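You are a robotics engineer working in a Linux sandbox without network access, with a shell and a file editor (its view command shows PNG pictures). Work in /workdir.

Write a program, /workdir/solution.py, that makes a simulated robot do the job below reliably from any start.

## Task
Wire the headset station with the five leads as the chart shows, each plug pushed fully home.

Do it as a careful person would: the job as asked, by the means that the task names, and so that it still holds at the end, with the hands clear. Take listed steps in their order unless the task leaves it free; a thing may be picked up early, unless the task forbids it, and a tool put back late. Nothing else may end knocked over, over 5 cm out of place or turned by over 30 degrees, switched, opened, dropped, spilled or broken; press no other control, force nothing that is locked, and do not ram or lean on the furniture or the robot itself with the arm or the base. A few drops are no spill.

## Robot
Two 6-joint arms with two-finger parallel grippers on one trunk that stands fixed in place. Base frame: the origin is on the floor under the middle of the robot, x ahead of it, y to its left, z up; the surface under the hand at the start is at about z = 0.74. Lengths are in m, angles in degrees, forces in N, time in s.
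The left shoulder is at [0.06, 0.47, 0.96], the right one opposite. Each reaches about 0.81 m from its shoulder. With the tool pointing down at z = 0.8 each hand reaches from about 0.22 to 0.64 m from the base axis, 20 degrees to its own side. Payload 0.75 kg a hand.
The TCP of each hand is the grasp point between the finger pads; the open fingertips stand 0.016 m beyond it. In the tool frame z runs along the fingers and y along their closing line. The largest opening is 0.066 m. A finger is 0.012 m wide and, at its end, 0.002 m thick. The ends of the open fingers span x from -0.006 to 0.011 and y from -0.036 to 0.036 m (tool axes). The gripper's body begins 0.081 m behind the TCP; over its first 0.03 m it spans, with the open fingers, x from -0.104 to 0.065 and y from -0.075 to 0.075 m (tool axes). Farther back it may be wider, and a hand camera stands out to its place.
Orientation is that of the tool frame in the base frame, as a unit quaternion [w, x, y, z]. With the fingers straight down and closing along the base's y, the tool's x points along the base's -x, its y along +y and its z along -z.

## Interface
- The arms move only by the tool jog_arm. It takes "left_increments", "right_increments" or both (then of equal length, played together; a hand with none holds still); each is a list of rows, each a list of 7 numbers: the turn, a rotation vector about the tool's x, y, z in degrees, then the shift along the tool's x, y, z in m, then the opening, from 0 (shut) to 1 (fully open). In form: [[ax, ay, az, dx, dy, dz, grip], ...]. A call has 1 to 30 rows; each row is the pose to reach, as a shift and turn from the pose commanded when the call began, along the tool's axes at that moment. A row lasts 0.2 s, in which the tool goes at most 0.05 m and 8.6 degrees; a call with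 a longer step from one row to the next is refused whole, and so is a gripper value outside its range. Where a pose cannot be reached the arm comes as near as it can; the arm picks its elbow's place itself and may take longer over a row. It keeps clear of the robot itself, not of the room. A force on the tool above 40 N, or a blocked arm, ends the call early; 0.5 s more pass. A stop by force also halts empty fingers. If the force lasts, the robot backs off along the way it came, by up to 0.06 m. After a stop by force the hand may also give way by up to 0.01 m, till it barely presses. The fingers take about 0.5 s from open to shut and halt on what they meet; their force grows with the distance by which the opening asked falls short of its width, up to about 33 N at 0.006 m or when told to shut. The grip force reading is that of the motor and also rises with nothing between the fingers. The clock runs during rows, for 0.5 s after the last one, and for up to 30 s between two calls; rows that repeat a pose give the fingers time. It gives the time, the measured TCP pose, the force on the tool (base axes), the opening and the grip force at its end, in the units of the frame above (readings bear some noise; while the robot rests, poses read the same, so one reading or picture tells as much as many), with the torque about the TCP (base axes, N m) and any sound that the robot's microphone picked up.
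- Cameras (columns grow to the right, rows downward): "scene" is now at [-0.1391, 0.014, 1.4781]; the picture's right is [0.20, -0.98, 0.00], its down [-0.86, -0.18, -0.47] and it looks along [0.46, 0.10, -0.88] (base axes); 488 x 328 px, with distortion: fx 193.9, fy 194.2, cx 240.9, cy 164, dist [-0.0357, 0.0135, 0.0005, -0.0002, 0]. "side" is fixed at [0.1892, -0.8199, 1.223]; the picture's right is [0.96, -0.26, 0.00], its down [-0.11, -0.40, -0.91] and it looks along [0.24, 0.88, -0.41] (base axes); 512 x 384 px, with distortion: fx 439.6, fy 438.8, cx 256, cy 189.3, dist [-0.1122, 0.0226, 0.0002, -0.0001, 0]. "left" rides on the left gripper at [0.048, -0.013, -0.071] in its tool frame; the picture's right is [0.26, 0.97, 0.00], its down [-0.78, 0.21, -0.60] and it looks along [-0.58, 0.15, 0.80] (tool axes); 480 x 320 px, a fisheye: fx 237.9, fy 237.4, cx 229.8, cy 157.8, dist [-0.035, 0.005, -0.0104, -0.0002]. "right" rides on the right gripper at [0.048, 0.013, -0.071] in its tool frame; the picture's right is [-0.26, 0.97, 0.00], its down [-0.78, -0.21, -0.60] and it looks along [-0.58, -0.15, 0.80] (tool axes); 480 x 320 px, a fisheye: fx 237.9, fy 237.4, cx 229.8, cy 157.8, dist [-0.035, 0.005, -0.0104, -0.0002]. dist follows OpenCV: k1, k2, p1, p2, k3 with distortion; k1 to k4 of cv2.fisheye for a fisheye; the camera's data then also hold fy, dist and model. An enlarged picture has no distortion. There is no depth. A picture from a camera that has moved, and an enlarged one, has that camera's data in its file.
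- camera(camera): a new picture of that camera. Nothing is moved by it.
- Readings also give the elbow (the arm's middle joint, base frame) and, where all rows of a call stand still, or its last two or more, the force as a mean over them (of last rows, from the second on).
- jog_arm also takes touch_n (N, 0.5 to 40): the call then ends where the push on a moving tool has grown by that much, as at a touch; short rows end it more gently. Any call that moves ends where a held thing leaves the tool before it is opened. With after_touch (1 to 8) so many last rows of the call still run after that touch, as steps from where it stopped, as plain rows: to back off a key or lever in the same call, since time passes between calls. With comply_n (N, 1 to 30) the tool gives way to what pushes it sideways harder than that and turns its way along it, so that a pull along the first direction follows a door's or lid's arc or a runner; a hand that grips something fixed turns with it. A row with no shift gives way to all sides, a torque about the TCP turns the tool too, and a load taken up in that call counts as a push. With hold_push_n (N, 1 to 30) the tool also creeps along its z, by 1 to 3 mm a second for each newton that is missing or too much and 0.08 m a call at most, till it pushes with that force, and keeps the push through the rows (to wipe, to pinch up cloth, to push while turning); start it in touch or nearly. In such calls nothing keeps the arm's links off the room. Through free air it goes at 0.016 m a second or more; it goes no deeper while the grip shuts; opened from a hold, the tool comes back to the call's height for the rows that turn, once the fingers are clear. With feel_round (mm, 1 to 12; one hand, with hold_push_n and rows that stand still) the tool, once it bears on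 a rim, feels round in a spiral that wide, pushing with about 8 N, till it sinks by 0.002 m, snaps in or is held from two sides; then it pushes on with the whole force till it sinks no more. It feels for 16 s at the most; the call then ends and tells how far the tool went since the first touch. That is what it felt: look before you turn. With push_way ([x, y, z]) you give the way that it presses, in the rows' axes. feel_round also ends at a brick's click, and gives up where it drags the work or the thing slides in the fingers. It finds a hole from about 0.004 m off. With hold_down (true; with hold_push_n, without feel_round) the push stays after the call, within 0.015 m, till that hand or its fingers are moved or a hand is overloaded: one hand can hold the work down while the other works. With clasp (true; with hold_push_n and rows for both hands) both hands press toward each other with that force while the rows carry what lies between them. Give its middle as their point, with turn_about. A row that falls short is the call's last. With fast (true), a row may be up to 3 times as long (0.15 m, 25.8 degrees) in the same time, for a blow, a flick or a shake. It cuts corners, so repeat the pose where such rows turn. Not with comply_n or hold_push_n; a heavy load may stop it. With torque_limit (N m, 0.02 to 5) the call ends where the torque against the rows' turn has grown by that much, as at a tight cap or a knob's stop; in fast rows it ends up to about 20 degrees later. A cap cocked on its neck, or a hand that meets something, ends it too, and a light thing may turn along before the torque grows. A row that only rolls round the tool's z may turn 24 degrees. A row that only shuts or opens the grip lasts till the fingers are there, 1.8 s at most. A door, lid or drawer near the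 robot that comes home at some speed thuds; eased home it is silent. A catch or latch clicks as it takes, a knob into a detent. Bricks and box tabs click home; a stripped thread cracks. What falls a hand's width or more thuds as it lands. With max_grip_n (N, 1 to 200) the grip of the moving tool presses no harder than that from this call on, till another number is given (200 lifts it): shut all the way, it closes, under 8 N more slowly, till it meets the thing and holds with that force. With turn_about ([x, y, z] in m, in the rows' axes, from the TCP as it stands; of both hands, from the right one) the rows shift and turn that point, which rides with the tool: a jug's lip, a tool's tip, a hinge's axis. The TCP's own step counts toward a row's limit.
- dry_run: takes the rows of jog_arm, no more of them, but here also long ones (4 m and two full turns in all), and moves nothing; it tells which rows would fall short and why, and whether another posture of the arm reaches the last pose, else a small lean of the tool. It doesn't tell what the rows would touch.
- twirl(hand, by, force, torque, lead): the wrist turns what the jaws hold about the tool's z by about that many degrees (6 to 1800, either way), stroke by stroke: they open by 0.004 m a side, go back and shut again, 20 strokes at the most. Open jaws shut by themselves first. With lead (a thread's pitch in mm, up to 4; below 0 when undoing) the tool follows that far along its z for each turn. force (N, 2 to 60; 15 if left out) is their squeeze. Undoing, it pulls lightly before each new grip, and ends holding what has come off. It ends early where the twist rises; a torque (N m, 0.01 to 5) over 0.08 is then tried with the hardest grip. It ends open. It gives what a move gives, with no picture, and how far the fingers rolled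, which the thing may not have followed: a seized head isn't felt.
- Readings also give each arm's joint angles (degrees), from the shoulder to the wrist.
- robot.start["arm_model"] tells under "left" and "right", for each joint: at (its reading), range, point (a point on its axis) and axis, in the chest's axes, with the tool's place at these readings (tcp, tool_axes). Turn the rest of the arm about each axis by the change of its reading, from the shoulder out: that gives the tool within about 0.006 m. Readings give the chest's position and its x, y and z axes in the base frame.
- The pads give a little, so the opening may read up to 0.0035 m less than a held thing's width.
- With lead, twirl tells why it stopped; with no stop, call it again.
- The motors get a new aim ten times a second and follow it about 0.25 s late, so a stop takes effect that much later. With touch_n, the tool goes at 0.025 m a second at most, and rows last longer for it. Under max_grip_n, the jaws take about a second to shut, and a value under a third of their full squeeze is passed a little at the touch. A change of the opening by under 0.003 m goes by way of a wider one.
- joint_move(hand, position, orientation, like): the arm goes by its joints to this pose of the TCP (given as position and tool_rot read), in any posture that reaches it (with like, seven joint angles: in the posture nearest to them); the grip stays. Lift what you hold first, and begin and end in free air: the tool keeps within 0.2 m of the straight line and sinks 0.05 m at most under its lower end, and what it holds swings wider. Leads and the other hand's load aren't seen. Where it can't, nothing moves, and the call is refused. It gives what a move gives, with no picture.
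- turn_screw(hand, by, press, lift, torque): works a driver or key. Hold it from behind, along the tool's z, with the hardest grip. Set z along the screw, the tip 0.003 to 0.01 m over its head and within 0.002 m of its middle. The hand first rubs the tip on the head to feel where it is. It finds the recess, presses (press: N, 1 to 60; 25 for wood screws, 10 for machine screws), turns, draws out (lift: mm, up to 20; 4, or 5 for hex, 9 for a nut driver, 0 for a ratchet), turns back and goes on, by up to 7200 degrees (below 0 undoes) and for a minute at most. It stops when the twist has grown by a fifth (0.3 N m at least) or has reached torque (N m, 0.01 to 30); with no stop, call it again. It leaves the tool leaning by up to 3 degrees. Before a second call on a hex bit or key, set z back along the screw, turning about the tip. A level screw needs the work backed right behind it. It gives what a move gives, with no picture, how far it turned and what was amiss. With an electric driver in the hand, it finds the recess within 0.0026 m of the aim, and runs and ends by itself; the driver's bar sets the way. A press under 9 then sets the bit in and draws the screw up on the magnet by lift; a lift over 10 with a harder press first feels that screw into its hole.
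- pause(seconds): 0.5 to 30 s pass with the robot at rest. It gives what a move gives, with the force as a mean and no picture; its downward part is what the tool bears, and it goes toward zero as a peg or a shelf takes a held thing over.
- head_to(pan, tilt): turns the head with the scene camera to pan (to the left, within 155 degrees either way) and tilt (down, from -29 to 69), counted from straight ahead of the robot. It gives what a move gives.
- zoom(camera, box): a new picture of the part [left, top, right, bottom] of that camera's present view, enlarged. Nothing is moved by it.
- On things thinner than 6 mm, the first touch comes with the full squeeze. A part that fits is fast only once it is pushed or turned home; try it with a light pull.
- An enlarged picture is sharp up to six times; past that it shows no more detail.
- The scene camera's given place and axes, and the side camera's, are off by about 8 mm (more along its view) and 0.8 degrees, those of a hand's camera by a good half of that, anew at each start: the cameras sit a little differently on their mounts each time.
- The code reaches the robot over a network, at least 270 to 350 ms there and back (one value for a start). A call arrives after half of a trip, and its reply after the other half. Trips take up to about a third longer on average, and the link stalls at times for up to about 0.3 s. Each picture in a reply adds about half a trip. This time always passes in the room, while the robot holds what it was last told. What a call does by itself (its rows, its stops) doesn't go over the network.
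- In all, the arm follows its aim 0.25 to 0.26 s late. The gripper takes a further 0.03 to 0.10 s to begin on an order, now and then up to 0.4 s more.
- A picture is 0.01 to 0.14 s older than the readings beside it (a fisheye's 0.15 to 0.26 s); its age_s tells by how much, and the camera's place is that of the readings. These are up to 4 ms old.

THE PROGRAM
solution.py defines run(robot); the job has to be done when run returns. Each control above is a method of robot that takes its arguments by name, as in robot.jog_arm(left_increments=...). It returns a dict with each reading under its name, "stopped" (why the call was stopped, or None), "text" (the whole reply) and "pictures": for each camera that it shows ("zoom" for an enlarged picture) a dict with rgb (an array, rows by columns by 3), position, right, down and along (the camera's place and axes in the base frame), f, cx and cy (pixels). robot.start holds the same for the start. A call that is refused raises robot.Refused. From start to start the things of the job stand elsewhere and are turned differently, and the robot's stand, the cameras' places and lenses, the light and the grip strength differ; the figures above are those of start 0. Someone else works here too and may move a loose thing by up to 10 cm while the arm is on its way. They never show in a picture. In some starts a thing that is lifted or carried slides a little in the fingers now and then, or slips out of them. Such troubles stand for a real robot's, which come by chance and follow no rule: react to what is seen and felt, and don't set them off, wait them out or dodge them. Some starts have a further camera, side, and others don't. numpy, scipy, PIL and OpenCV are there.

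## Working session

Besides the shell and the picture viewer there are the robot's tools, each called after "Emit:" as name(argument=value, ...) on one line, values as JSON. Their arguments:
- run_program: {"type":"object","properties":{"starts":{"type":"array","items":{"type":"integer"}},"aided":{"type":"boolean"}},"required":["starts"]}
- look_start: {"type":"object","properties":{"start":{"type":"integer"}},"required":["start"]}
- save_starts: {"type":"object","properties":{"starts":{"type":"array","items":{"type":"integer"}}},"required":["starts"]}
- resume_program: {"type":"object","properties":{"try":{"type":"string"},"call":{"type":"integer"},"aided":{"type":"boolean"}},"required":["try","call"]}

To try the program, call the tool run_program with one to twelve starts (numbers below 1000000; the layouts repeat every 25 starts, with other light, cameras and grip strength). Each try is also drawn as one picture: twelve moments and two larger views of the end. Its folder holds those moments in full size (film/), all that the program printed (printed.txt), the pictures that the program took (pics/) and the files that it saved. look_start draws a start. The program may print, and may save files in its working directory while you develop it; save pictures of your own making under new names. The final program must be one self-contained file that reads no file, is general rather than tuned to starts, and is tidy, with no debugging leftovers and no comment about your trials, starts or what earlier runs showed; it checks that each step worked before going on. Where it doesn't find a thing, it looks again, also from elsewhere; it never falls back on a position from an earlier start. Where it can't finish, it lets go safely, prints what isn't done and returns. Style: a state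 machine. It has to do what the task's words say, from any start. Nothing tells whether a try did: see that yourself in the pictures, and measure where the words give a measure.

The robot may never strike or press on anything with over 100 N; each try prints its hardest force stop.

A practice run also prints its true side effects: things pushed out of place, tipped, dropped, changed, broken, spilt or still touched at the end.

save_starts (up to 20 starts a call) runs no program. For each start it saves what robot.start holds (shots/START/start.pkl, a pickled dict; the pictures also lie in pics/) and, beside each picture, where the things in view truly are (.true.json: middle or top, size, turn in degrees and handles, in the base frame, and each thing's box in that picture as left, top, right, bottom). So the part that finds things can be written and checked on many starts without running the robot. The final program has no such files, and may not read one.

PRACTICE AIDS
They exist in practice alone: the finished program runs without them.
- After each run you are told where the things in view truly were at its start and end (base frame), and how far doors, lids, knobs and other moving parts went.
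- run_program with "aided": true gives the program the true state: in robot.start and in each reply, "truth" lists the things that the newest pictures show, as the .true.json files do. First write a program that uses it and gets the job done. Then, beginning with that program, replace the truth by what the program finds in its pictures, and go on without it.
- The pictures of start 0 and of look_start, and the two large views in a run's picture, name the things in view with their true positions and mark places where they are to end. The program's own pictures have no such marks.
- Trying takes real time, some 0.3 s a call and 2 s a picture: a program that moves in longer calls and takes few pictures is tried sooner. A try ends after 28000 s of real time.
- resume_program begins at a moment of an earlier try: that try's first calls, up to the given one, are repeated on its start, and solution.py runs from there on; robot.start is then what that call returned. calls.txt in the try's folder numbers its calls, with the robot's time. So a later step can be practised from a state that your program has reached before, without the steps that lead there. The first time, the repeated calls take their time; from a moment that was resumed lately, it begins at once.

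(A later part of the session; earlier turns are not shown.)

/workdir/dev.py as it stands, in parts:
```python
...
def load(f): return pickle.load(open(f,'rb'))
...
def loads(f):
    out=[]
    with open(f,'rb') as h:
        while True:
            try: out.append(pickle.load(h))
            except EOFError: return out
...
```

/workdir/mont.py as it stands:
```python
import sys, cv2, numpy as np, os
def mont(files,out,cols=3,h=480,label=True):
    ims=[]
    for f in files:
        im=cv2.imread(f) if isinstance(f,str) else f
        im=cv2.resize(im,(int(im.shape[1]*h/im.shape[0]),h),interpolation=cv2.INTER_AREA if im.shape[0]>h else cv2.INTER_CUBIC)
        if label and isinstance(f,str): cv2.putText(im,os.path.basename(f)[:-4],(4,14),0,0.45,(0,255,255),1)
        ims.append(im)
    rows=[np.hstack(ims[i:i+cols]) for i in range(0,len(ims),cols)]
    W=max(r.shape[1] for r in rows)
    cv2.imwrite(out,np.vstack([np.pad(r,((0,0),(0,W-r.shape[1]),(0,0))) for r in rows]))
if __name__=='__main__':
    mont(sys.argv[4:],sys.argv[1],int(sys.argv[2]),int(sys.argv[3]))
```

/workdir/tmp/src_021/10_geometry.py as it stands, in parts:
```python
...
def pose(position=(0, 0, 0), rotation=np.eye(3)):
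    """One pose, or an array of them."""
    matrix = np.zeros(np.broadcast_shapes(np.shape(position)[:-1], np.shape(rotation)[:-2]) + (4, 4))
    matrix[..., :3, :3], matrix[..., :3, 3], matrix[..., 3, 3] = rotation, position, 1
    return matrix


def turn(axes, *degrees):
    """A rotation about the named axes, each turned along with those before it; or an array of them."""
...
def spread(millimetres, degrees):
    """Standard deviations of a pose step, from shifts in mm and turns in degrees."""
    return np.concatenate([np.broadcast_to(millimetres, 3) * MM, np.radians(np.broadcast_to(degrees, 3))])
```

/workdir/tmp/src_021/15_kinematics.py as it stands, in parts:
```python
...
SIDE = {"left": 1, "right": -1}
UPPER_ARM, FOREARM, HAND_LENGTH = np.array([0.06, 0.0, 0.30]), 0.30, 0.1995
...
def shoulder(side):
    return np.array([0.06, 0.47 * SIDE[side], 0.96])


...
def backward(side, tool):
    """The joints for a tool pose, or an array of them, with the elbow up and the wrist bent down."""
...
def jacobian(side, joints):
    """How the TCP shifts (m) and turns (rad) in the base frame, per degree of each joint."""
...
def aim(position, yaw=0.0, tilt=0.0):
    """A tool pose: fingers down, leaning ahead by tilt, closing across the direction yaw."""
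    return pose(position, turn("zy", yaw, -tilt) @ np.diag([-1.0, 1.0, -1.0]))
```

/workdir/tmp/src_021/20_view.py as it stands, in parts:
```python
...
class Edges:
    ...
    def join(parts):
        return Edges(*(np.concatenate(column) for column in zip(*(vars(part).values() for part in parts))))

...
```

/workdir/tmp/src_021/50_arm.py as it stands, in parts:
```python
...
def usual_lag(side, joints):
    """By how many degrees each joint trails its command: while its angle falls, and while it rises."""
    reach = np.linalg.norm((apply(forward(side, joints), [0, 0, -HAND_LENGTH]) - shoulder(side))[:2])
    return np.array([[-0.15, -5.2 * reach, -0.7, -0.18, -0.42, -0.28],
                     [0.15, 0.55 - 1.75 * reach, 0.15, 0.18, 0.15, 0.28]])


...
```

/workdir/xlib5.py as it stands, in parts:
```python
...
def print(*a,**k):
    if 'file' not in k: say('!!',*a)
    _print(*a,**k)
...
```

```bash
cd /workdir && python3 pushes.py 021 -a | cut -c1-200; cat tmp/stiff.py
```

```text
 0:231 black  link l 42 0.55 n1 -- S h(-1.5 1.8 -2) f302/313 (-1.7 1.5 1.6) (2.7 0.7 -0.7) (3.9 1.0 -1.0)
 0:241 black  link l 42 0.55 n2 --   h(-0.3 -0.2 1) f310/316 (-0.7 2.3 5.6) (1.7 0.3 2.3) (1.8 -1.3 2.5)
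 0:253 black  link l 42 0.55 n3 -- S h(0.0 -0.0 -0) f310/309 (-2.3 1.2 -1.1) (3.2 0.7 -0.9) (3.9 0.9 -0.8)
 0:265 black  link l 42 0.55 n4 -- S h(-0.0 0.2 -1) f331/315 (-1.8 3.1 2.2) (2.7 2.2 -0.9) (4.3 0.9 -1.3)
 0:279 black  link l 42 0.55 n5 -- S h(-0.1 0.1 -0) f332/322 (-2.3 0.1 0.8) (2.2 -0.1 -1.1) (2.3 0.1 -1.2)
 0:290 black  link l 42 0.55 n6 --   h(0.2 -0.0 -0) f325/313 (-1.8 1.0 3.5) (1.8 -1.0 3.3) (1.8 -1.6 1.1)
 0:316 black  link r 39 0.55 n1 OK   h(-0.7 0.3 -0) f333/339 (-2.1 -1.0 0.5) (2.1 -1.0 -0.8) (3.3 -0.3 -0.6) (5.8 0.6 -0.9)
 0:343 black  mini r 21 0.55 n1 OK   h(-1.3 1.4 -1) f401/349 (-2.6 -0.6 1.6) (2.9 -0.4 -0.2) (3.9 -0.5 -0.2) (6.5 -0.4 -0.7)
 3:265 black  link l 21 0.55 n1 OK   h(-0.8 2.2 -1) f397/395 (-1.9 1.5 2.1) (2.4 0.7 -0.2) (3.2 0.7 0.0) (6.0 0.8 -0.4)
 3:291 black  mini r 15 0.75 n1 OK   h(-0.2 0.1 3) f400/400 (-2.2 -2.2 1.0) (0.9 -0.7 2.0) (2.9 -0.2 -0.2) (6.2 1.1 -0.6) (7.9 1.0 -2.1)
 5:224 black  link l 21 0.55 n1 OK   h(-0.9 0.2 -3) f367/371 (-2.5 0.3 2.1) (2.2 0.6 -0.3) (3.4 -0.1 -0.3) (6.1 0.0 -0.5) (7.1 -0.1 -0.6)
 5:256 black  mini r 21 0.75 n1 --   h(-0.7 2.6 -2) f342/369 (-1.4 -1.3 1.5) (2.2 -1.3 -1.2) (4.2 -0.6 -1.1) (6.4 0.0 -3.6) (7.8 0.1 -6.4)
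 5:268 black  mini r 21 0.75 n2 --   h(-2.7 6.8 -14) f375/433 (-1.7 -1.8 2.8) (1.6 1.0 2.2) (1.5 1.3 1.4)
 5:276 black  mini r 21 0.75 n3 OK   h(-0.2 0.1 1) f390/403 (-0.8 -0.7 -0.1) (2.2 -0.1 -1.1) (3.6 -0.4 -1.1) (6.2 0.1 -1.8)
 6:410 black  link l 21 0.55 n1 OK   h(-2.1 5.1 -2) f381/351 (-2.5 0.4 2.6) (2.3 0.3 -0.2) (3.4 -0.1 -0.3) (7.9 -0.4 -1.4)
 6:440 black  mini r 15 0.75 n1 OK   h(-0.5 1.0 2) f435/417 (-2.8 -0.4 0.6) (1.5 0.6 0.6) (3.1 0.4 0.5) (5.8 0.3 -1.7) (7.9 0.1 -3.4)
 0:562 blue   mini r 18 0.75 n1 OK   h(-0.9 0.8 -0) f325/324 (-2.4 -0.4 0.5) (2.3 -0.3 0.6) (3.3 0.1 0.4) (7.2 -0.1 0.0)
 0:589 blue   link r 27 0.55 n1 OK   h(-0.1 0.4 0) f289/277 (-2.1 -1.6 0.1) (1.9 -0.3 0.4) (3.3 0.2 0.2) (6.5 0.5 -0.0)
 3:137 blue   mini r 15 0.75 n1 OK   h(-0.9 1.7 -4) f310/305 (-1.7 -1.7 2.4) (2.7 0.9 -0.7) (3.1 1.1 -0.6) (5.2 1.5 -1.1) (8.0 2.0 -3.4)
 3:168 blue   link l 21 0.55 n1 OK   h(-0.3 -0.6 5) f314/280 (-0.8 1.5 1.5) (2.2 1.0 1.3) (3.7 0.3 1.2) (6.0 0.2 0.8)
 5:578 blue   mini r 18 0.75 n1 --   h(-1.2 0.1 2) f292/249 (-1.5 -0.6 1.3) (2.5 -0.5 0.1) (3.7 -0.0 -0.1) (5.9 0.5 -2.6) (7.7 0.6 -6.9)
 5:590 blue   mini r 18 0.75 n2 OK   h(-2.3 5.5 -11) f304/308 (-2.3 0.3 6.2) (1.6 -0.6 0.4) (3.3 0.3 0.3) (6.0 0.5 -0.5) (7.2 0.6 -3.0)
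 5:640 blue   link r 15 0.75 n1 --   h(-0.2 -0.5 6) f320/248 (-3.4 -0.9 1.9) (2.0 -0.7 -0.4) (3.6 -0.1 -0.5) (5.5 0.6 -2.5) (6.9 0.6 -7.1)
 5:654 blue   link r 15 0.75 n2 -- S h(-2.4 7.5 -16) f274/282 (-2.0 -0.4 4.0) (-0.5 -0.8 5.6) (1.7 -0.4 0.4) (2.8 0.7 0.3) (6.4 1.0 -2.5)
 5:670 blue   link r 15 0.75 n3 --   h(-1.9 5.6 -12) f279/0/13 (-2.7 -22.4 47.5) (8.8 -28.5 58.7) (9.7 -39.4 48.3)
 5:688 blue   link r 15 0.75 n4 --   h(0.1 -0.1 -0) f22/17/0/0 (-6.5 -24.6 63.1) (7.6 -33.7 70.1) (9.5 -38.5 72.3)
 5:705 blue   link r 15 0.75 n5 --   h(0.1 -0.1 0) f21/20/11/2 (-3.4 -3.6 57.1) (0.8 -4.5 65.1) (1.1 -7.5 58.3)
 5:720 blue   link r 15 0.75 n6 --   h(0.0 -0.0 -0) f7/29/0/0 (-9.4 -25.0 48.9) (10.5 -31.0 70.5) (6.0 -41.4 55.5)
 5:756 blue   link r 24 0.55 n1 OK S h(0.1 -0.0 2) f303/233 (-3.6 -2.3 1.2) (2.7 -0.0 1.3) (4.0 0.6 1.1) (6.4 0.9 0.5) (9.8 1.3 -1.6)
 6:152 blue   link l 30 0.55 n1 --   h(-1.1 -0.1 -19) f231/311 (-2.6 0.6 1.9) (3.1 -0.6 -0.1) (11.9 -5.3 33.0) (8.2 1.3 37.6) (13.5 4.7 49.3)
 6:166 blue   link l 30 0.55 n2 --   h(-0.0 -1.5 14) f317/273 (-1.6 1.7 2.1) (4.2 1.3 -0.1) (5.9 2.5 -0.5) (9.4 1.1 -3.2) (11.2 -0.7 -6.0)
 6:178 blue   link l 30 0.55 n3 --   h(-3.7 -6.2 16) f302/244 (-3.3 1.5 -2.9) (4.1 1.2 -0.2) (6.4 0.2 0.0) (8.4 -1.9 -1.7) (9.9 -4.8 -3.5)
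 6:194 blue   link l 30 0.55 n4 --   h(-5.5 -1.5 1x) f249/235 (-2.5 2.9 1.1) (4.1 2.9 1.4) (6.3 3.2 0.8) (12.8 3.7 2.8) (14.8 4.0 2.8)
 6:206 blue   link l 30 0.55 n5 --   h(-2.3 -3.0 13) f232/224 (-2.0 -0.1 1.4) (4.3 0.3 1.6) (6.6 -0.8 1.3) (8.2 -2.6 -1.6) (9.4 -5.3 -4.7)
 6:220 blue   link l 30 0.55 n6 --   h(4.5 -4.2 2) f174/229 (-2.2 1.2 3.5) (3.2 0.9 3.0) (5.9 1.7 2.6) (12.7 0.5 2.5) (14.0 0.4 0.4)
 6:252 blue   mini r 21 0.75 n1 -- S h(-0.3 -0.5 0) f325/290 (-1.8 -1.3 1.1) (2.4 0.4 -0.9) (3.3 0.1 -1.0) (6.4 0.0 -4.1) (7.7 0.4 -8.1)
 6:265 blue   mini r 21 0.75 n2 OK S h(-2.3 6.8 -13) f325/325 (-0.4 -0.6 3.3) (1.9 -0.9 0.3) (3.9 0.3 0.1) (6.2 0.7 -0.4) (9.1 1.1 -5.2)
 6:313 blue   link l 18 0.55 n1 OK   h(0.1 -1.5 -0) f304/311 (-1.1 0.5 1.7) (2.1 0.0 0.5) (3.8 -0.7 0.3) (6.4 -0.6 -0.2)
 0:385 red    powe l 21 0.55 n1 OK   h(0.3 0.1 -2) f0/12/0/19 (-2.2 0.9 0.0) (2.5 1.9 1.1) (4.3 2.2 0.8)
 0:415 red    link l 33 0.55 n1 -- S h(-0.5 0.7 -3) f0/14/0/11 (-2.1 1.5 1.5) (2.3 1.2 1.1) (4.8 1.1 1.0) (6.0 1.0 0.7)
 0:426 red    link l 33 0.55 n2 -- S h(-0.3 0.7 -3) f0/0/0/10 (-2.3 1.1 1.7) (1.9 1.7 1.7) (4.0 1.4 1.4) (6.1 1.7 -2.9)
 0:441 red    link l 33 0.55 n3 --   h(-1.1 2.6 -11) f0/14/0/17 (-1.9 1.2 -1.5) (-0.3 -0.4 5.2) (1.3 1.5 -3.7) (0.9 -0.7 -5.4)
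 0:453 red    link l 33 0.55 n4 --   h(-0.0 0.2 -1) f0/0/0/8 (-2.7 3.1 0.5) (2.6 3.0 -1.5) (4.0 2.8 -1.3) (7.1 2.9 -3.7) (10.0 2.3 6.8)
 0:465 red    link l 33 0.55 n5 --   h(3.3 -4.3 12x) f0/0/0/6 (-2.1 -0.6 -1.6) (4.2 -0.9 2.4) (8.7 -0.7 6.9) (18.8 -7.3 43.7) (9.2 0.2 42.4)
 0:481 red    link l 33 0.55 n6 --   h(3.8 -3.8 2x) f0/15/0/0 (-3.0 1.5 0.5) (4.7 1.6 4.5) (7.9 1.0 8.8) (18.7 -4.2 39.1) (11.9 -0.5 43.0)
 0:517 red    link l 24 0.75 n1 OK   h(-1.5 -0.6 2) f0/7/0/13 (-2.8 -0.4 -0.4) (2.3 1.6 0.1) (3.8 1.8 0.0)
 3:337 red    powe l 18 0.55 n1 OK   h(-0.3 1.2 -6) f194/193 (-2.3 1.3 -0.1) (2.8 0.9 1.8) (4.2 0.7 1.9) (5.8 0.6 0.4)
 3:368 red    link l 21 0.75 n1 --   h(-2.4 0.3 -4) f182/184 (-2.1 1.2 2.0) (3.1 1.0 1.0) (4.4 0.9 1.0) (6.6 0.6 -0.9) (7.3 0.6 -3.8)
 3:380 red    link l 21 0.75 n2 OK   h(-1.0 3.7 -10) f179/187 (-2.3 1.7 2.2) (3.3 0.7 1.1) (4.4 0.5 0.8) (6.6 0.6 -0.8)
 5:317 red    powe l 21 0.55 n1 --   h(-0.4 1.0 -3) f187/175 (-2.9 1.3 1.8) (2.5 -0.2 0.7) (4.3 -0.2 0.9) (5.6 -0.1 -1.4) (7.4 -0.3 -5.6)
 5:329 red    powe l 21 0.55 n2 -- S h(-5.5 7.1 -15) f193/188 (-3.0 0.2 2.3) (2.2 -0.2 2.0) (3.5 -0.3 2.0) (4.4 -0.4 1.6)
 5:340 red    powe l 21 0.55 n3 -- S h(-0.2 -0.5 3) f174/181 (-1.7 0.8 -0.9) (1.3 0.7 -0.7) (2.7 0.1 -0.3) (4.3 0.2 -0.6)
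 5:351 red    powe l 21 0.55 n4 --   h(-0.2 0.9 -4) f179/188 (-2.0 2.7 2.1) (2.1 -0.1 0.9) (2.2 -0.1 0.8)
 5:359 red    powe l 21 0.55 n5 --   h(0.0 0.0 -0) f128/173 (-2.3 -0.5 0.3) (2.3 -0.3 0.8) (2.3 -0.3 0.7)
 5:367 red    powe l 21 0.55 n6 --   h(-0.1 0.3 -2) f129/184 (-2.0 1.7 4.5) (1.6 -0.1 2.7) (1.8 -0.1 2.6)
 5:395 red    powe l 12 0.55 n1 OK   h(-0.8 0.5 -2) f194/179 (-1.2 0.7 1.2) (2.3 -0.0 1.3) (4.1 0.1 1.2) (5.7 -0.4 -0.1)
 5:422 red    link l 21 0.75 n1 --   h(0.1 0.1 0) f187/159 (-1.2 2.2 1.5) (2.0 -0.7 1.0) (4.3 -1.2 0.9) (5.7 -1.4 -1.9) (7.0 -1.5 -5.7)
 5:434 red    link l 21 0.75 n2 --   h(-2.0 8.1 -21) f166/182 (-1.8 1.1 1.6) (0.3 1.6 3.1) (2.9 0.8 1.4) (4.0 0.3 0.8) (6.9 -0.4 -0.8)
 5:448 red    link l 21 0.75 n3 -- S h(-1.7 4.6 -8) f188/168 (-2.3 1.1 0.8) (2.6 -0.4 -0.7) (3.5 -0.5 -0.8) (5.6 -0.8 -2.0) (6.8 -1.2 -2.7)
 5:464 red    link l 21 0.75 n4 --   h(-0.7 2.9 -7) f133/167 (-1.6 2.8 1.3) (1.0 3.7 -3.2) (1.0 3.5 -4.9)
 5:472 red    link l 21 0.75 n5 -- S h(-0.1 0.2 -1) f58/167 (-2.7 -1.6 2.8) (2.5 -0.5 -2.1) (3.4 -0.6 -1.4) (3.7 -0.6 -1.7)
 5:487 red    link l 21 0.75 n6 --   h(-0.1 1.5 -4) f76/164 (-2.8 1.3 3.0) (0.6 -6.5 19.2) (11.9 -2.2 27.8) (16.3 -3.7 67.9) (5.2 5.1 65.2)
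 5:521 red    link l 12 0.75 n1 --   h(-0.0 0.4 -0) f182/178 (-1.8 1.3 0.5) (2.6 -0.0 0.3) (3.8 -0.2 0.0) (5.9 -0.5 -3.0) (7.1 -1.0 -7.3)
 5:535 red    link l 12 0.75 n2 OK   h(-3.0 7.1 -18) f190/171 (-2.1 1.5 2.6) (1.8 0.7 1.7) (3.3 0.2 1.1) (6.0 -0.6 2.0) (7.0 -0.8 -0.2)
 6:482 red    powe l 18 0.55 n1 OK   h(-0.3 0.4 -2) f175/180 (-0.8 0.8 0.6) (2.3 0.2 1.1) (4.3 0.1 0.7)
 6:507 red    link l 21 0.55 n1 OK   h(0.7 0.7 -2) f165/173 (-2.6 1.4 1.4) (3.1 -0.1 0.8) (3.7 -0.0 0.7) (7.1 -0.3 -1.0)
 0:70  white  char l 18 0.55 n1 OK   h(-0.1 0.4 0x) f71/88 (-2.8 0.6 0.9) (4.3 0.5 2.0) (4.3 0.9 0.4) (5.5 0.8 -2.9)
 3:197 white  char l 12 0.55 n1 OK   h(-0.5 2.2 -2) f284/244 (-2.1 0.7 1.1) (3.7 -0.3 0.9) (3.9 -0.3 -0.4) (6.6 1.1 -2.8)
 5:70  white  char l 18 0.75 n1 OK   h(-0.5 2.0 -4) f259/242 (-2.6 0.8 1.9) (3.2 -0.5 1.2) (4.9 -1.1 -0.2) (7.3 -0.0 -2.2)
 6:340 white  char l 15 0.55 n1 OK   h(-1.1 1.8 -2) f263/241 (-2.7 0.1 1.7) (4.1 0.3 0.7) (4.3 -0.0 -0.8) (7.2 0.3 -2.7)
 0:97  white  powe l 18 0.75 n1 OK   h(-1.5 2.1 -2) f180/204 (-2.0 1.8 0.7) (1.9 0.6 0.4) (4.1 1.1 0.3)
 3:223 white  powe l 12 0.75 n1 OK   h(-0.9 2.3 -4) f325/324 (-2.5 0.3 1.7) (1.2 0.8 0.3) (3.6 0.7 0.4)
 5:98  white  powe l 15 0.55 n1 OK   h(0.2 -0.7 2) f325/312 (-1.3 0.7 1.6) (2.5 -0.1 0.9) (3.6 -0.2 1.0) (7.2 -0.3 -0.0)
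 6:368 white  powe l 15 0.55 n1 OK   h(-0.7 -0.9 3) f325/287 (-2.5 1.2 0.8) (2.1 0.6 0.3) (3.7 0.2 0.2)
 0:159 yellow rout r 15 0.75 n1 OK   h(-0.7 0.6 -2) f263/214 (-2.5 -0.4 0.8) (2.9 -0.7 0.3) (5.4 -0.5 0.2)
 0:184 yellow mini r 18 0.55 n1 OK   h(-0.6 1.2 -2) f244/236 (-1.2 -0.5 1.5) (2.7 -0.4 0.7) (6.2 -0.3 0.8)
 3:70  yellow rout r 18 0.55 n1 OK   h(0.0 -0.0 0) f285/204 (-0.9 -1.4 0.6) (3.1 -0.3 -0.4) (4.4 0.2 -0.1) (10.4 0.8 -0.4)
 3:96  yellow mini r 18 0.55 n1 OK   h(-1.3 0.2 -1) f239/224 (-2.2 -0.7 1.7) (2.7 0.2 0.4) (4.1 0.7 0.2) (11.2 1.2 -0.1)
 5:154 yellow rout r 15 0.55 n1 OK   h(-0.0 0.4 0) f116/139 (-2.8 -1.2 0.6) (2.6 -1.1 0.4) (5.0 -0.7 0.3) (11.2 -0.1 -1.9)
 5:182 yellow mini r 12 0.75 n1 OK   h(-0.5 1.4 -3) f137/162 (-2.2 -1.1 1.2) (3.0 -0.4 0.2) (5.7 0.3 0.1) (9.5 0.4 -1.3)
 6:69  yellow rout r 18 0.55 n1 OK   h(-0.9 0.1 -1) f282/271 (-1.1 -1.0 0.4) (4.3 -0.1 0.2) (5.5 -0.1 0.1) (10.3 -0.6 -0.3)
 6:96  yellow mini r 18 0.55 n1 OK   h(-0.9 0.2 -2) f293/275 (-3.2 -0.7 1.5) (2.6 0.1 -0.0) (3.7 0.6 0.0) (9.7 0.7 -0.9)
import sys; sys.path.insert(0,'/workdir')
from dev import *
for d in sorted(glob.glob('runs/021*')):
  M=loads(d+'/moves.pkl')
  for side in SIDE:
    rows=[];adrift=False
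    for m in M:
        if m['side']!=side: continue
        if not m['ok']: adrift=True; continue
        if m['tag'] in('sight_socket','survey'): adrift=False
        if adrift or m['tag']!='push': continue
        J=jacobian(side,m['q'])*180/np.pi; tau=J.T@np.concatenate([m['F'],m['M']])
        rows.append((np.radians(m['cmd']-m['q']-usual_lag(side,m['q']).mean(0)),tau))
    D=np.array([r[0] for r in rows]); T=np.array([r[1] for r in rows])
    out=[]
    for j in range(6):
        ok=np.abs(D[:,j])<0.2
        a=np.polyfit(D[ok,j],-T[ok,j],1); res=-T[ok,j]-np.polyval(a,D[ok,j]); out.append('%5.0f(%.2f/%.2f)'%(a[0],res.std(),T[ok,j].std()))
    print(d[5:],side[0],len(rows),' '.join(out))
```

```bash
cd /workdir; cat dev.py | head -80
```

```text
import glob,pickle,time,sys,os
for _f in sorted(glob.glob('/workdir/src/*.py')): exec(compile(open(_f).read(),_f,'exec'))
from mont import mont
np.set_printoptions(precision=2,suppress=True,linewidth=200)
def load(f): return pickle.load(open(f,'rb'))
def six(T): return step_of(T)/spread(1,1)
def bgr(v,gain=1.4): return np.clip(v.rgb*gain,0,255).astype(np.uint8)[...,::-1].copy()
def draw(im,v,P,col=(0,255,0),k=1):
    for u,w in v.project(P):
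        if abs(u)<5000 and abs(w)<5000: cv2.circle(im,(int(((u+.5)*k-.5)*16),int(((w+.5)*k-.5)*16)),8,col,-1,cv2.LINE_AA,4)
def loads(f):
    out=[]
    with open(f,'rb') as h:
        while True:
            try: out.append(pickle.load(h))
            except EOFError: return out
PLUGS={p.name:p for p in (USB_A,USB_C,HDMI,RJ45,BARREL)}
def review(pk,vars_):
    v=View.__new__(View); v.__dict__.update(vars_); v.rgb=cv2.imread(pk[:-4]+'.jpg')[...,::-1].astype(np.float32)
    v.smooth=cv2.GaussianBlur(v.rgb,(0,0),0.9); v.grey=v.smooth.mean(2); v.hidden=np.unpackbits(vars_['hidden'])[:v.height*v.width].reshape(v.height,v.width).copy(); return v
def records(pat,kind):
    for f in sorted(glob.glob(f'/workdir/runs/{pat}/v/*.pkl')):
        for name,v,args,truth in loads(f):
            if name==kind: yield f,v,args,truth
def crop(im,view,P,half=90,k=2):
    u,w=view.project(P); u=int(np.clip(u,half,view.width-half)); w=int(np.clip(w,half,view.height-half))
    return im[(w-half)*k:(w+half)*k,(u-half)*k:(u+half)*k]
def show_lying(view,l,label='',gain=1.8,half=100):
    im=cv2.resize(bgr(view,gain),None,fx=2,fy=2,interpolation=cv2.INTER_CUBIC); P=inverse(view.pose)@l.pose
    draw(im,view,apply(P,plug_edges(view,l.shape,P).points),(255,0,255),2)
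    im=crop(im,view,apply(inverse(view.pose),l.middle),half).copy(); cv2.putText(im,label,(4,14),0,0.5,(0,255,255),1); return im
```

```bash
cd /workdir && cat > tmp/stiff2.py <<'EOF'
import sys; sys.path.insert(0,'/workdir')
from dev import *
def levers(side,q):
    sign=SIDE[side]; upper=pose(shoulder(side),turn("zy",-sign*q[0],q[1])); lower=upper@pose(UPPER_ARM,turn("y",q[2]-90))
    wr=lower@pose([FOREARM,0,0],turn("xyx",-sign*q[3],q[4],-sign*q[5]))
    r=turn('z',-sign*q[0])[:,0]
    return np.array([upper[:3,2]@r,upper[:3,0]@r,lower[:3,0]@r,wr[:3,0]@r,wr[:3,2]@r])
for d in sorted(glob.glob(sys.argv[1])):
  M=loads(d+'/moves.pkl')
  for side in SIDE:
    rows=[];adrift=False
    for m in M:
        if m['side']!=side: continue
        if not m['ok']: adrift=True; continue
        if m['tag'] in('sight_socket','survey'): adrift=False
        if adrift: continue
        J=jacobian(side,m['q'])*180/np.pi; tau=J.T@np.concatenate([m['F'],m['M']])
        rows.append((np.radians(m['cmd']-m['q']),tau,levers(side,m['q']),m['tag']=='push'))
    D=np.array([r[0] for r in rows]); T=np.array([r[1] for r in rows]); L=np.array([r[2] for r in rows])
    out=[]
    for j in range(6):
        A=np.column_stack([D[:,j],np.ones(len(D))]+([L] if j in(1,2,4) else [])); w=np.ones(len(D))
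        for _ in range(10):
            a=np.linalg.lstsq(A*w[:,None],-T[:,j]*w,rcond=None)[0]; res=-T[:,j]-A@a; s=1.48*np.median(abs(res)); w=1/np.sqrt(1+(res/(2*s))**2)
        out.append('%5.0f(%.2f/%.2f)'%(a[0],s,T[:,j].std()))
        if j==1: g=a[1:]
    print(d[5:],side[0],len(rows),' '.join(out),g)
EOF
python3 tmp/stiff2.py 'runs/021*'
```

```text
021_start0 l 174    83(0.44/0.53)    -6(0.72/1.12)   239(1.54/1.94)    16(0.18/0.23)    94(0.86/1.14)     4(0.04/0.04) [ 1.33 -0.74 -0.7  -1.26  0.32 -0.21]
021_start0 r 164    45(0.41/0.63)   -29(0.76/1.14)   266(1.38/1.98)    15(0.18/0.22)    71(0.80/1.12)     1(0.04/0.04) [ 2.82 -1.65 -0.59 -2.98  1.5  -0.93]
021_start3 l 191    91(0.34/0.50)    -4(0.68/0.92)   245(1.46/1.74)    15(0.15/0.21)    70(0.63/0.90)     3(0.05/0.05) [-0.05 -0.39 -0.49  0.24  1.19 -0.37]
021_start3 r 136    74(0.34/0.45)   -56(0.74/1.03)   241(1.42/2.02)    11(0.15/0.20)   114(0.80/1.14)     1(0.04/0.05) [ 4.41 -1.49 -3.95 -2.97 -2.9   0.88]
021_start5 l 254    80(0.51/0.68)    -9(1.17/1.48)   204(1.72/2.47)    28(0.16/0.25)    92(0.99/1.45)     2(0.04/0.05) [ 0.72 -0.68 -0.5  -0.61  1.15 -0.57]
021_start5 r 213    75(0.59/0.71)    29(1.03/1.58)   124(2.23/2.50)    29(0.20/0.27)    98(0.99/1.49)     1(0.04/0.05) [ 7.98 -0.58 -5.79 -3.53 -0.6  -0.14]
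021_start6 l 268    85(0.48/0.62)    17(0.87/1.31)    31(1.69/1.82)    28(0.17/0.24)    29(0.77/1.04)     3(0.05/0.05) [ 2.4  -0.25 -1.39 -1.44 -0.62  0.07]
021_start6 r 135    85(0.48/0.60)    11(0.79/1.16)    43(1.78/1.81)    18(0.17/0.20)    43(0.84/0.93)     5(0.04/0.06) [ 3.1  -0.3  -1.91 -1.67 -0.1  -0.16]
```

```bash
cd /workdir && cat > tmp/stiff3.py <<'EOF'
import sys; sys.path.insert(0,'/workdir')
from dev import *
d=sys.argv[1]; side=sys.argv[2]; a,b=int(sys.argv[3]),int(sys.argv[4])
M=loads(d+'/moves.pkl'); last=None
for m in M:
    if m['side']!=side: continue
    J=jacobian(side,m['q'])*180/np.pi; tau=J.T@np.concatenate([m['F'],m['M']])
    if a<=m['call']<=b: print(m['call'],m['tag'][:7].ljust(7),'S' if not m['ok'] else ' ','dq',' '.join('%6.2f'%x for x in m['q']-last),'| dev',' '.join('%5.2f'%x for x in m['cmd']-m['q']-usual_lag(side,m['q']).mean(0)),'| tau',' '.join('%5.2f'%x for x in -tau),'| F',np.round(m['F']))
    last=m['q']
EOF
python3 tmp/stiff3.py runs/021_start5 right 238 285; tail -30 runs/021_start5/calls.txt | cut -c1-200
```

```text
241 sight_s   dq  38.97  69.71 -34.83 -25.58 -36.42  59.30 | dev  0.00  0.15  0.08 -0.11 -0.34 -0.02 | tau -0.08 -1.20 -2.17 -0.26 -0.86  0.05 | F [-4. -3. -1.]
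243 sight_p   dq  11.34   9.97 -26.43  14.10  30.19  37.90 | dev  0.02  0.34 -0.34 -0.21  0.30  0.19 | tau -0.02 -0.32 -0.09 -0.03  0.15 -0.04 | F [ 0.  0. -1.]
245 grasp     dq   3.47  10.16  -7.99  -8.48   3.63  11.10 | dev -0.13  0.12 -0.31 -0.05  0.27 -0.06 | tau  0.35 -1.98 -3.56 -0.51 -1.92 -0.01 | F [ -6. -10.  -0.]
247 grasp     dq  -0.08   1.55  -0.10  -0.12  -1.42   0.50 | dev  0.00 -0.01  0.16 -0.22 -0.05 -0.05 | tau  0.35 -0.95 -0.49  0.02  0.19  0.00 | F [ 0. -1. -2.]
248 grasp     dq   0.01   0.73   0.06  -0.31  -0.91   0.30 | dev -0.00  0.44  0.03 -0.10 -0.18  0.09 | tau -1.35  3.32  2.87  0.15  0.82  0.04 | F [1. 6. 5.]
249 grasp     dq   0.02  -0.07   0.15  -0.09  -0.17   0.30 | dev -0.02  0.50 -0.12 -0.01 -0.01 -0.21 | tau -1.14  2.98  1.94  0.06  0.39 -0.02 | F [-1.  3.  5.]
250 grasp     dq  -0.01  -0.04   0.06   0.09  -0.21   0.00 | dev -0.01  0.54 -0.18 -0.10  0.21 -0.21 | tau -0.32  1.10  1.47  0.23  0.61 -0.02 | F [2. 4. 1.]
251 lift      dq   2.97   0.64  -4.15   1.32   4.74   0.80 | dev -0.02 -0.31 -0.06 -0.42 -0.15  0.29 | tau  0.19 -2.42 -2.61 -0.44 -1.36  0.03 | F [-3. -5. -2.]
252 carry     dq -16.18 -22.21  40.80  -8.81 -38.33 -47.10 | dev -0.04  0.07 -0.11 -0.13  0.06  0.30 | tau -0.21 -0.18 -0.29 -0.14 -0.05 -0.05 | F [-1. -0. -0.]
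253 align     dq  -1.76   1.90  -3.04   1.00   0.47  -2.60 | dev  0.11  0.14  0.10 -0.19 -0.21  0.39 | tau -0.53  0.67  2.13  0.16  0.87 -0.01 | F [ 4.  5. -0.]
255 align     dq  -1.73   1.61  -2.71   4.29   0.59  -5.10 | dev  0.06  0.18 -0.42 -0.08  0.12 -0.01 | tau  0.30 -1.00 -2.26 -0.26 -0.89 -0.04 | F [-4. -4. -0.]
257 push      dq  -0.98   0.70  -1.89   0.71   0.60  -1.70 | dev  0.07  0.12 -0.06 -0.05 -0.03 -0.05 | tau  0.06 -0.85 -0.46 -0.10 -0.12 -0.05 | F [ 0.  0. -2.]
258 push      dq  -0.52   0.71  -0.95   1.09   0.17  -1.40 | dev  0.02  0.07 -0.42 -0.62  0.23  0.21 | tau -0.24 -1.59 -1.33 -0.32 -0.35 -0.03 | F [-2. -1. -2.]
259 push      dq   0.02   0.30  -0.53  -0.39   0.34  -0.30 | dev -0.21  0.03 -0.40 -0.02  0.06  0.09 | tau -0.03 -1.94 -2.89 -0.24 -1.28  0.09 | F [-5. -4. -1.]
260 push      dq  -0.29   0.74  -1.16   1.21   0.71  -0.90 | dev -0.36  0.20 -0.49 -0.92 -0.46  0.25 | tau -1.19 -1.71 -4.12 -0.68 -2.04  0.05 | F [-10.  -5.   1.]
261 push      dq   0.05   0.63  -0.50  -0.52   0.17   0.50 | dev -0.56  0.20 -0.64 -0.35 -0.67 -0.44 | tau -1.80 -1.39 -5.80 -0.93 -2.79  0.02 | F [-17.  -9.   3.]
262 push      dq  -0.19   0.58  -0.57   0.51   0.10  -0.60 | dev -0.59  0.24 -0.60 -0.84 -0.91 -0.03 | tau -1.56 -0.50 -3.91 -0.71 -2.29 -0.06 | F [-12.  -5.   4.]
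263 push      dq  -0.19   0.86  -0.80   0.10   0.11  -0.30 | dev -0.62  0.10 -0.50 -0.88 -1.09  0.01 | tau -2.05  1.18 -3.29 -0.77 -2.37 -0.07 | F [-14.  -5.   8.]
264 align     dq   4.58  -4.46  10.32  -6.20  -4.90  10.80 | dev -0.01 -0.36  0.27  0.07 -0.17 -0.09 | tau  0.03  0.81  3.38  0.33  1.42 -0.04 | F [ 8.  7. -2.]
265 align     dq  -1.24  -0.97  -1.48   2.41   1.72  -4.00 | dev  0.00 -0.14 -0.36 -0.11  0.27  0.18 | tau  0.72 -1.55 -2.56 -0.20 -0.93 -0.03 | F [-4. -5. -2.]
267 align     dq  -5.52   5.69 -14.27  20.69  15.37 -22.70 | dev -0.09 -0.24 -0.04 -0.25  0.15  0.05 | tau  0.25 -0.50 -0.18  0.03  0.13  0.01 | F [ 0. -0. -1.]
269 push      dq  -1.27   0.45  -1.39  -0.09   0.89  -1.10 | dev  0.02 -0.11 -0.16 -0.02  0.08 -0.16 | tau -0.09 -1.72 -1.81 -0.18 -0.48 -0.00 | F [-3. -2. -3.]
270 push      dq  -0.21   0.87  -1.67   0.70   1.03  -0.80 | dev -0.24 -0.16 -0.09 -0.60 -0.21 -0.01 | tau -1.04 -0.30  0.36 -0.42  0.35 -0.05 | F [ 0.  3. -1.]
271 push      dq   0.04   0.29  -0.42  -0.02   0.49  -0.40 | dev -0.46 -0.13 -0.29 -0.54 -0.40  0.16 | tau -1.40 -1.10 -1.20 -0.43 -0.62  0.02 | F [-3.  1. -1.]
272 align     dq   3.26  -4.66   9.20  -1.18  -5.12   4.50 | dev -0.12 -0.14  0.02 -0.12  0.16  0.09 | tau -0.39 -0.48 -0.32 -0.13 -0.01 -0.01 | F [-1.  0. -1.]
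273 align     dq  -1.26   1.08  -2.12   0.08   1.00  -1.40 | dev  0.02  0.13 -0.20  0.00  0.06  0.17 | tau  0.70 -1.87 -3.62  0.01 -1.67 -0.04 | F [-6. -7. -1.]
275 align     dq  -0.86   1.87  -2.99   0.31   0.82  -1.10 | dev -0.12 -0.44  0.55 -0.31 -0.49  0.14 | tau  0.16 -1.52 -1.27 -0.02 -0.21 -0.00 | F [-1. -2. -3.]
277 push      dq  -0.92   0.66  -1.38  -0.21   0.19  -0.80 | dev -0.01 -0.18  0.12  0.03  0.06 -0.02 | tau -0.23 -0.12  0.85  0.02  0.44  0.03 | F [ 3.  3. -1.]
278 push      dq  -0.27   0.76  -1.38   0.41   1.03  -0.50 | dev -0.23 -0.15 -0.05 -0.25 -0.21 -0.15 | tau -0.32 -1.66 -2.49 -0.24 -0.98 -0.03 | F [-6. -4. -2.]
279 push      dq  -0.15   0.25  -0.51   0.09   0.48  -0.50 | dev -0.26 -0.08 -0.16 -0.29 -0.40  0.11 | tau -0.43 -3.92 -5.84 -0.27 -2.68  0.08 | F [-12.  -8.  -3.]
280 push      dq  -0.14   0.87  -1.71   0.12   1.60  -0.20 | dev -0.48 -0.09  0.02 -0.31 -1.36 -0.15 | tau -1.69  0.24 -2.29 -0.56 -1.96 -0.07 | F [-9. -2.  4.]
281 push      dq  -0.14   0.45  -0.44  -0.21  -0.41   0.10 | dev -0.48 -0.10 -0.29 -0.06 -0.67 -0.42 | tau -0.79 -1.43 -3.72 -0.34 -2.00 -0.03 | F [-10.  -6.   1.]
282 release   dq   0.00   0.03  -0.10   0.00   0.19   0.00 | dev -0.09 -0.02 -0.17 -0.11 -0.06 -0.02 | tau  0.15 -3.05 -3.86 -0.19 -1.55 -0.03 | F [-7. -6. -3.]
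283 release   dq  -0.01  -0.01  -0.07  -0.00   0.23   0.00 | dev -0.09 -0.01 -0.10 -0.11 -0.29 -0.02 | tau  0.15 -2.63 -3.69 -0.14 -1.58 -0.00 | F [-7. -6. -2.]
284 release   dq   0.08  -3.59  -0.61   0.49   4.19  -0.40 | dev -0.02 -0.20  0.12 -0.37 -0.04  0.12 | tau -0.25 -1.34 -1.57 -0.20 -0.56 -0.04 | F [-3. -2. -2.]
285 survey    dq -32.49 -77.67  55.45   3.28  15.93 -34.00 | dev  0.92 -0.67  0.08 -0.48  0.40  1.01 | tau -0.19  0.25  1.42 -0.08  0.90 -0.01 | F [4. 2. 1.]
802 2080.2 s zoom
803 2080.9 s zoom
804 2086.7 s jog_arm
805 2087.1 s zoom
806 2091.2 s jog_arm
807 2091.6 s zoom
808 2092.2 s zoom
809 2097.8 s jog_arm
810 2098.4 s zoom
811 2102.5 s jog_arm
812 2102.8 s zoom
813 2103.4 s zoom
814 2107.8 s jog_arm
815 2108.2 s zoom
816 2110.9 s jog_arm
817 2111.3 s zoom
818 2114.2 s jog_arm
819 2114.5 s zoom
820 2117.5 s jog_arm
821 2117.8 s zoom
822 2122.1 s jog_arm
823 2126.3 s jog_arm
824 2126.7 s zoom
825 2129.4 s jog_arm
826 2129.8 s zoom
827 2132.5 s jog_arm
828 2132.9 s zoom
829 2138.8 s jog_arm
830 2142.9 s jog_arm
831 2143.2 s zoom
```

```bash
cd /workdir && cat > tmp/comp.py <<'EOF'
import sys; sys.path.insert(0,'/workdir')
from dev import *
for side,y,tilt in (('right',-0.1,21),('right',-0.3,15),('left',0.05,21),('left',0.3,18),('left',0.0,42)):
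  tool=aim([0.47,y,0.778],0,tilt); q=backward(side,tool); J=jacobian(side,q)*180/np.pi
  print(side,y,tilt,q)
  tau=J.T@np.array([20,0,0,0,-20*0.01,0]); print('   tau',tau)
  for K in ((180,265,227,45,110,10),(180,600,450,45,110,10),(120,400,300,30,80,10)):
    dq=tau/np.array(K); print('   dq',np.degrees(dq),'shift',(J@dq)/spread(1,1))
EOF
python3 tmp/comp.py; sed -n 1,60p start0/pics/000_left.json | head -5; python3 - <<'EOF'
import pickle
s=pickle.load(open('/workdir/runs/021_start5/s/start.pkl','rb'))
print(s.keys()); print(s['arm_model']['left'])
EOF
```

```text
right -0.1 21 [ 47.55  44.44  79.6  -22.5   43.69  62.26]
   tau [-7.4  -2.59 -4.92 -2.4  -1.83  0.  ]
   dq [-2.36 -0.56 -1.24 -3.06 -0.95  0.  ] shift [ 29.11 -10.37  14.69   0.41  -3.53  -0.34]
   dq [-2.36 -0.25 -0.63 -3.06 -0.95  0.  ] shift [ 25.87 -13.91   8.5   -0.28  -2.9   -0.34]
   dq [-3.53 -0.37 -0.94 -4.58 -1.31  0.  ] shift [ 38.62 -21.23  12.68  -0.52  -4.3   -0.55]
right -0.3 15 [ 25.38  28.7  109.5  -13.29  28.84  36.31]
   tau [-3.4  -3.47 -7.7  -1.16 -3.27  0.  ]
   dq [-1.08 -0.75 -1.94 -1.47 -1.7   0.  ] shift [24.16  0.85 15.79  1.24 -4.23  0.28]
   dq [-1.08 -0.33 -0.98 -1.47 -1.7   0.  ] shift [16.63 -2.73  8.4   0.65 -2.98  0.28]
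   dq [-1.62 -0.5  -1.47 -2.21 -2.34  0.  ] shift [24.37 -4.53 12.45  0.85 -4.3   0.38]
left 0.05 21 [ 51.13  51.43  65.5  -20.91  51.44  62.59]
   tau [-8.4  -2.41 -4.17 -2.72 -1.81  0.  ]
   dq [-2.67 -0.52 -1.05 -3.47 -0.94  0.  ] shift [33.59 14.68 14.59 -0.06 -3.83  0.8 ]
   dq [-2.67 -0.23 -0.53 -3.47 -0.94  0.  ] shift [31.17 17.68  8.78  0.57 -3.32  0.8 ]
   dq [-4.01 -0.35 -0.8  -5.2  -1.29  0.  ] shift [46.58 26.88 13.11  0.95 -4.92  1.24]
left 0.3 18 [ 26.01  28.   111.76 -18.61  25.13  41.85]
   tau [-3.4  -3.45 -7.71 -1.13 -2.98  0.  ]
   dq [-1.08 -0.75 -1.95 -1.44 -1.55  0.  ] shift [23.29 -1.54 15.91 -1.33 -3.98 -0.34]
   dq [-1.08 -0.33 -0.98 -1.44 -1.55  0.  ] shift [15.77  2.13  8.5  -0.72 -2.74 -0.34]
   dq [-1.62 -0.49 -1.47 -2.16 -2.13  0.  ] shift [23.18  3.64 12.59 -0.96 -3.97 -0.47]
left 0.0 42 [ 59.53  56.87  62.56 -50.2   48.65  90.05]
   tau [-9.4  -1.95 -3.1  -2.38  0.    0.  ]
   dq [-2.99 -0.42 -0.78 -3.03  0.    0.  ] shift [33.15 16.77 14.29  0.3  -2.88  1.51]
   dq [-2.99 -0.19 -0.39 -3.03  0.    0.  ] shift [31.76 19.14  9.55  0.84 -2.57  1.51]
   dq [-4.49 -0.28 -0.59 -4.54  0.    0.  ] shift [47.64 28.71 14.32  1.25 -3.85  2.26]
{"position": [0.3368, 0.1501, 1.0418], "right": [-0.256, 0.9666, 0.0115], "down": [0.7819, 0.2, 0.5905], "along": [0.5684, 0.1602, -0.807], "f": 237.9, "cx": 229.8, "cy": 157.8, "fy": 237.4, "dist": [-0.035, 0.005, -0.0104, -0.0002], "model": "fisheye", "age_s": 0.228}dict_keys(['stopped', 'text', 'clock', 'left_position', 'left_tool_rot', 'left_wrist_force', 'left_moment', 'left_width', 'left_grasp_force', 'left_joint angles', 'left_elbow', 'right_position', 'right_tool_rot', 'right_wrist_force', 'right_moment', 'right_width', 'right_grasp_force', 'right_joint angles', 'right_elbow', 'chest position', 'chest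 axes', 'head pan, tilt', 'truth', 'pictures', 'arm_model'])
{'at': [50.43, 9.2, 0.0, 75.32, 0.09, 96.26, 50.34], 'range': [[-175.0, 175.0], [-104.0, 70.0], [0.0, 0.0], [2.0, 178.0], [-175.0, 175.0], [-105.0, 126.0], [-175.0, 175.0]], 'point': [[0.06, 0.47, -0.0481], [0.06, 0.47, 0.0], [0.06, 0.47, 0.0], [0.128, 0.3877, 0.2866], [0.2548, 0.2343, 0.3057], [0.3182, 0.1575, 0.3153], [0.3172, 0.1585, 0.2106]], 'axis': [[0.0, 0.0, -1.0], [0.7709, 0.637, 0.0], [0.0, 0.0, 0.0], [0.7709, 0.637, 0.0], [-0.6341, 0.7673, -0.0956], [0.771, 0.6369, -0.0016], [0.0098, -0.0094, 0.9999]], 'slides': [False, False, False, False, False, False, False], 'tcp': [0.3163, 0.1594, 0.1156], 'tool_axes': [[-1.0, 0.0009, 0.009], [0.001, 1.0, 0.0094], [-0.009, 0.0094, -0.9999]]}
```

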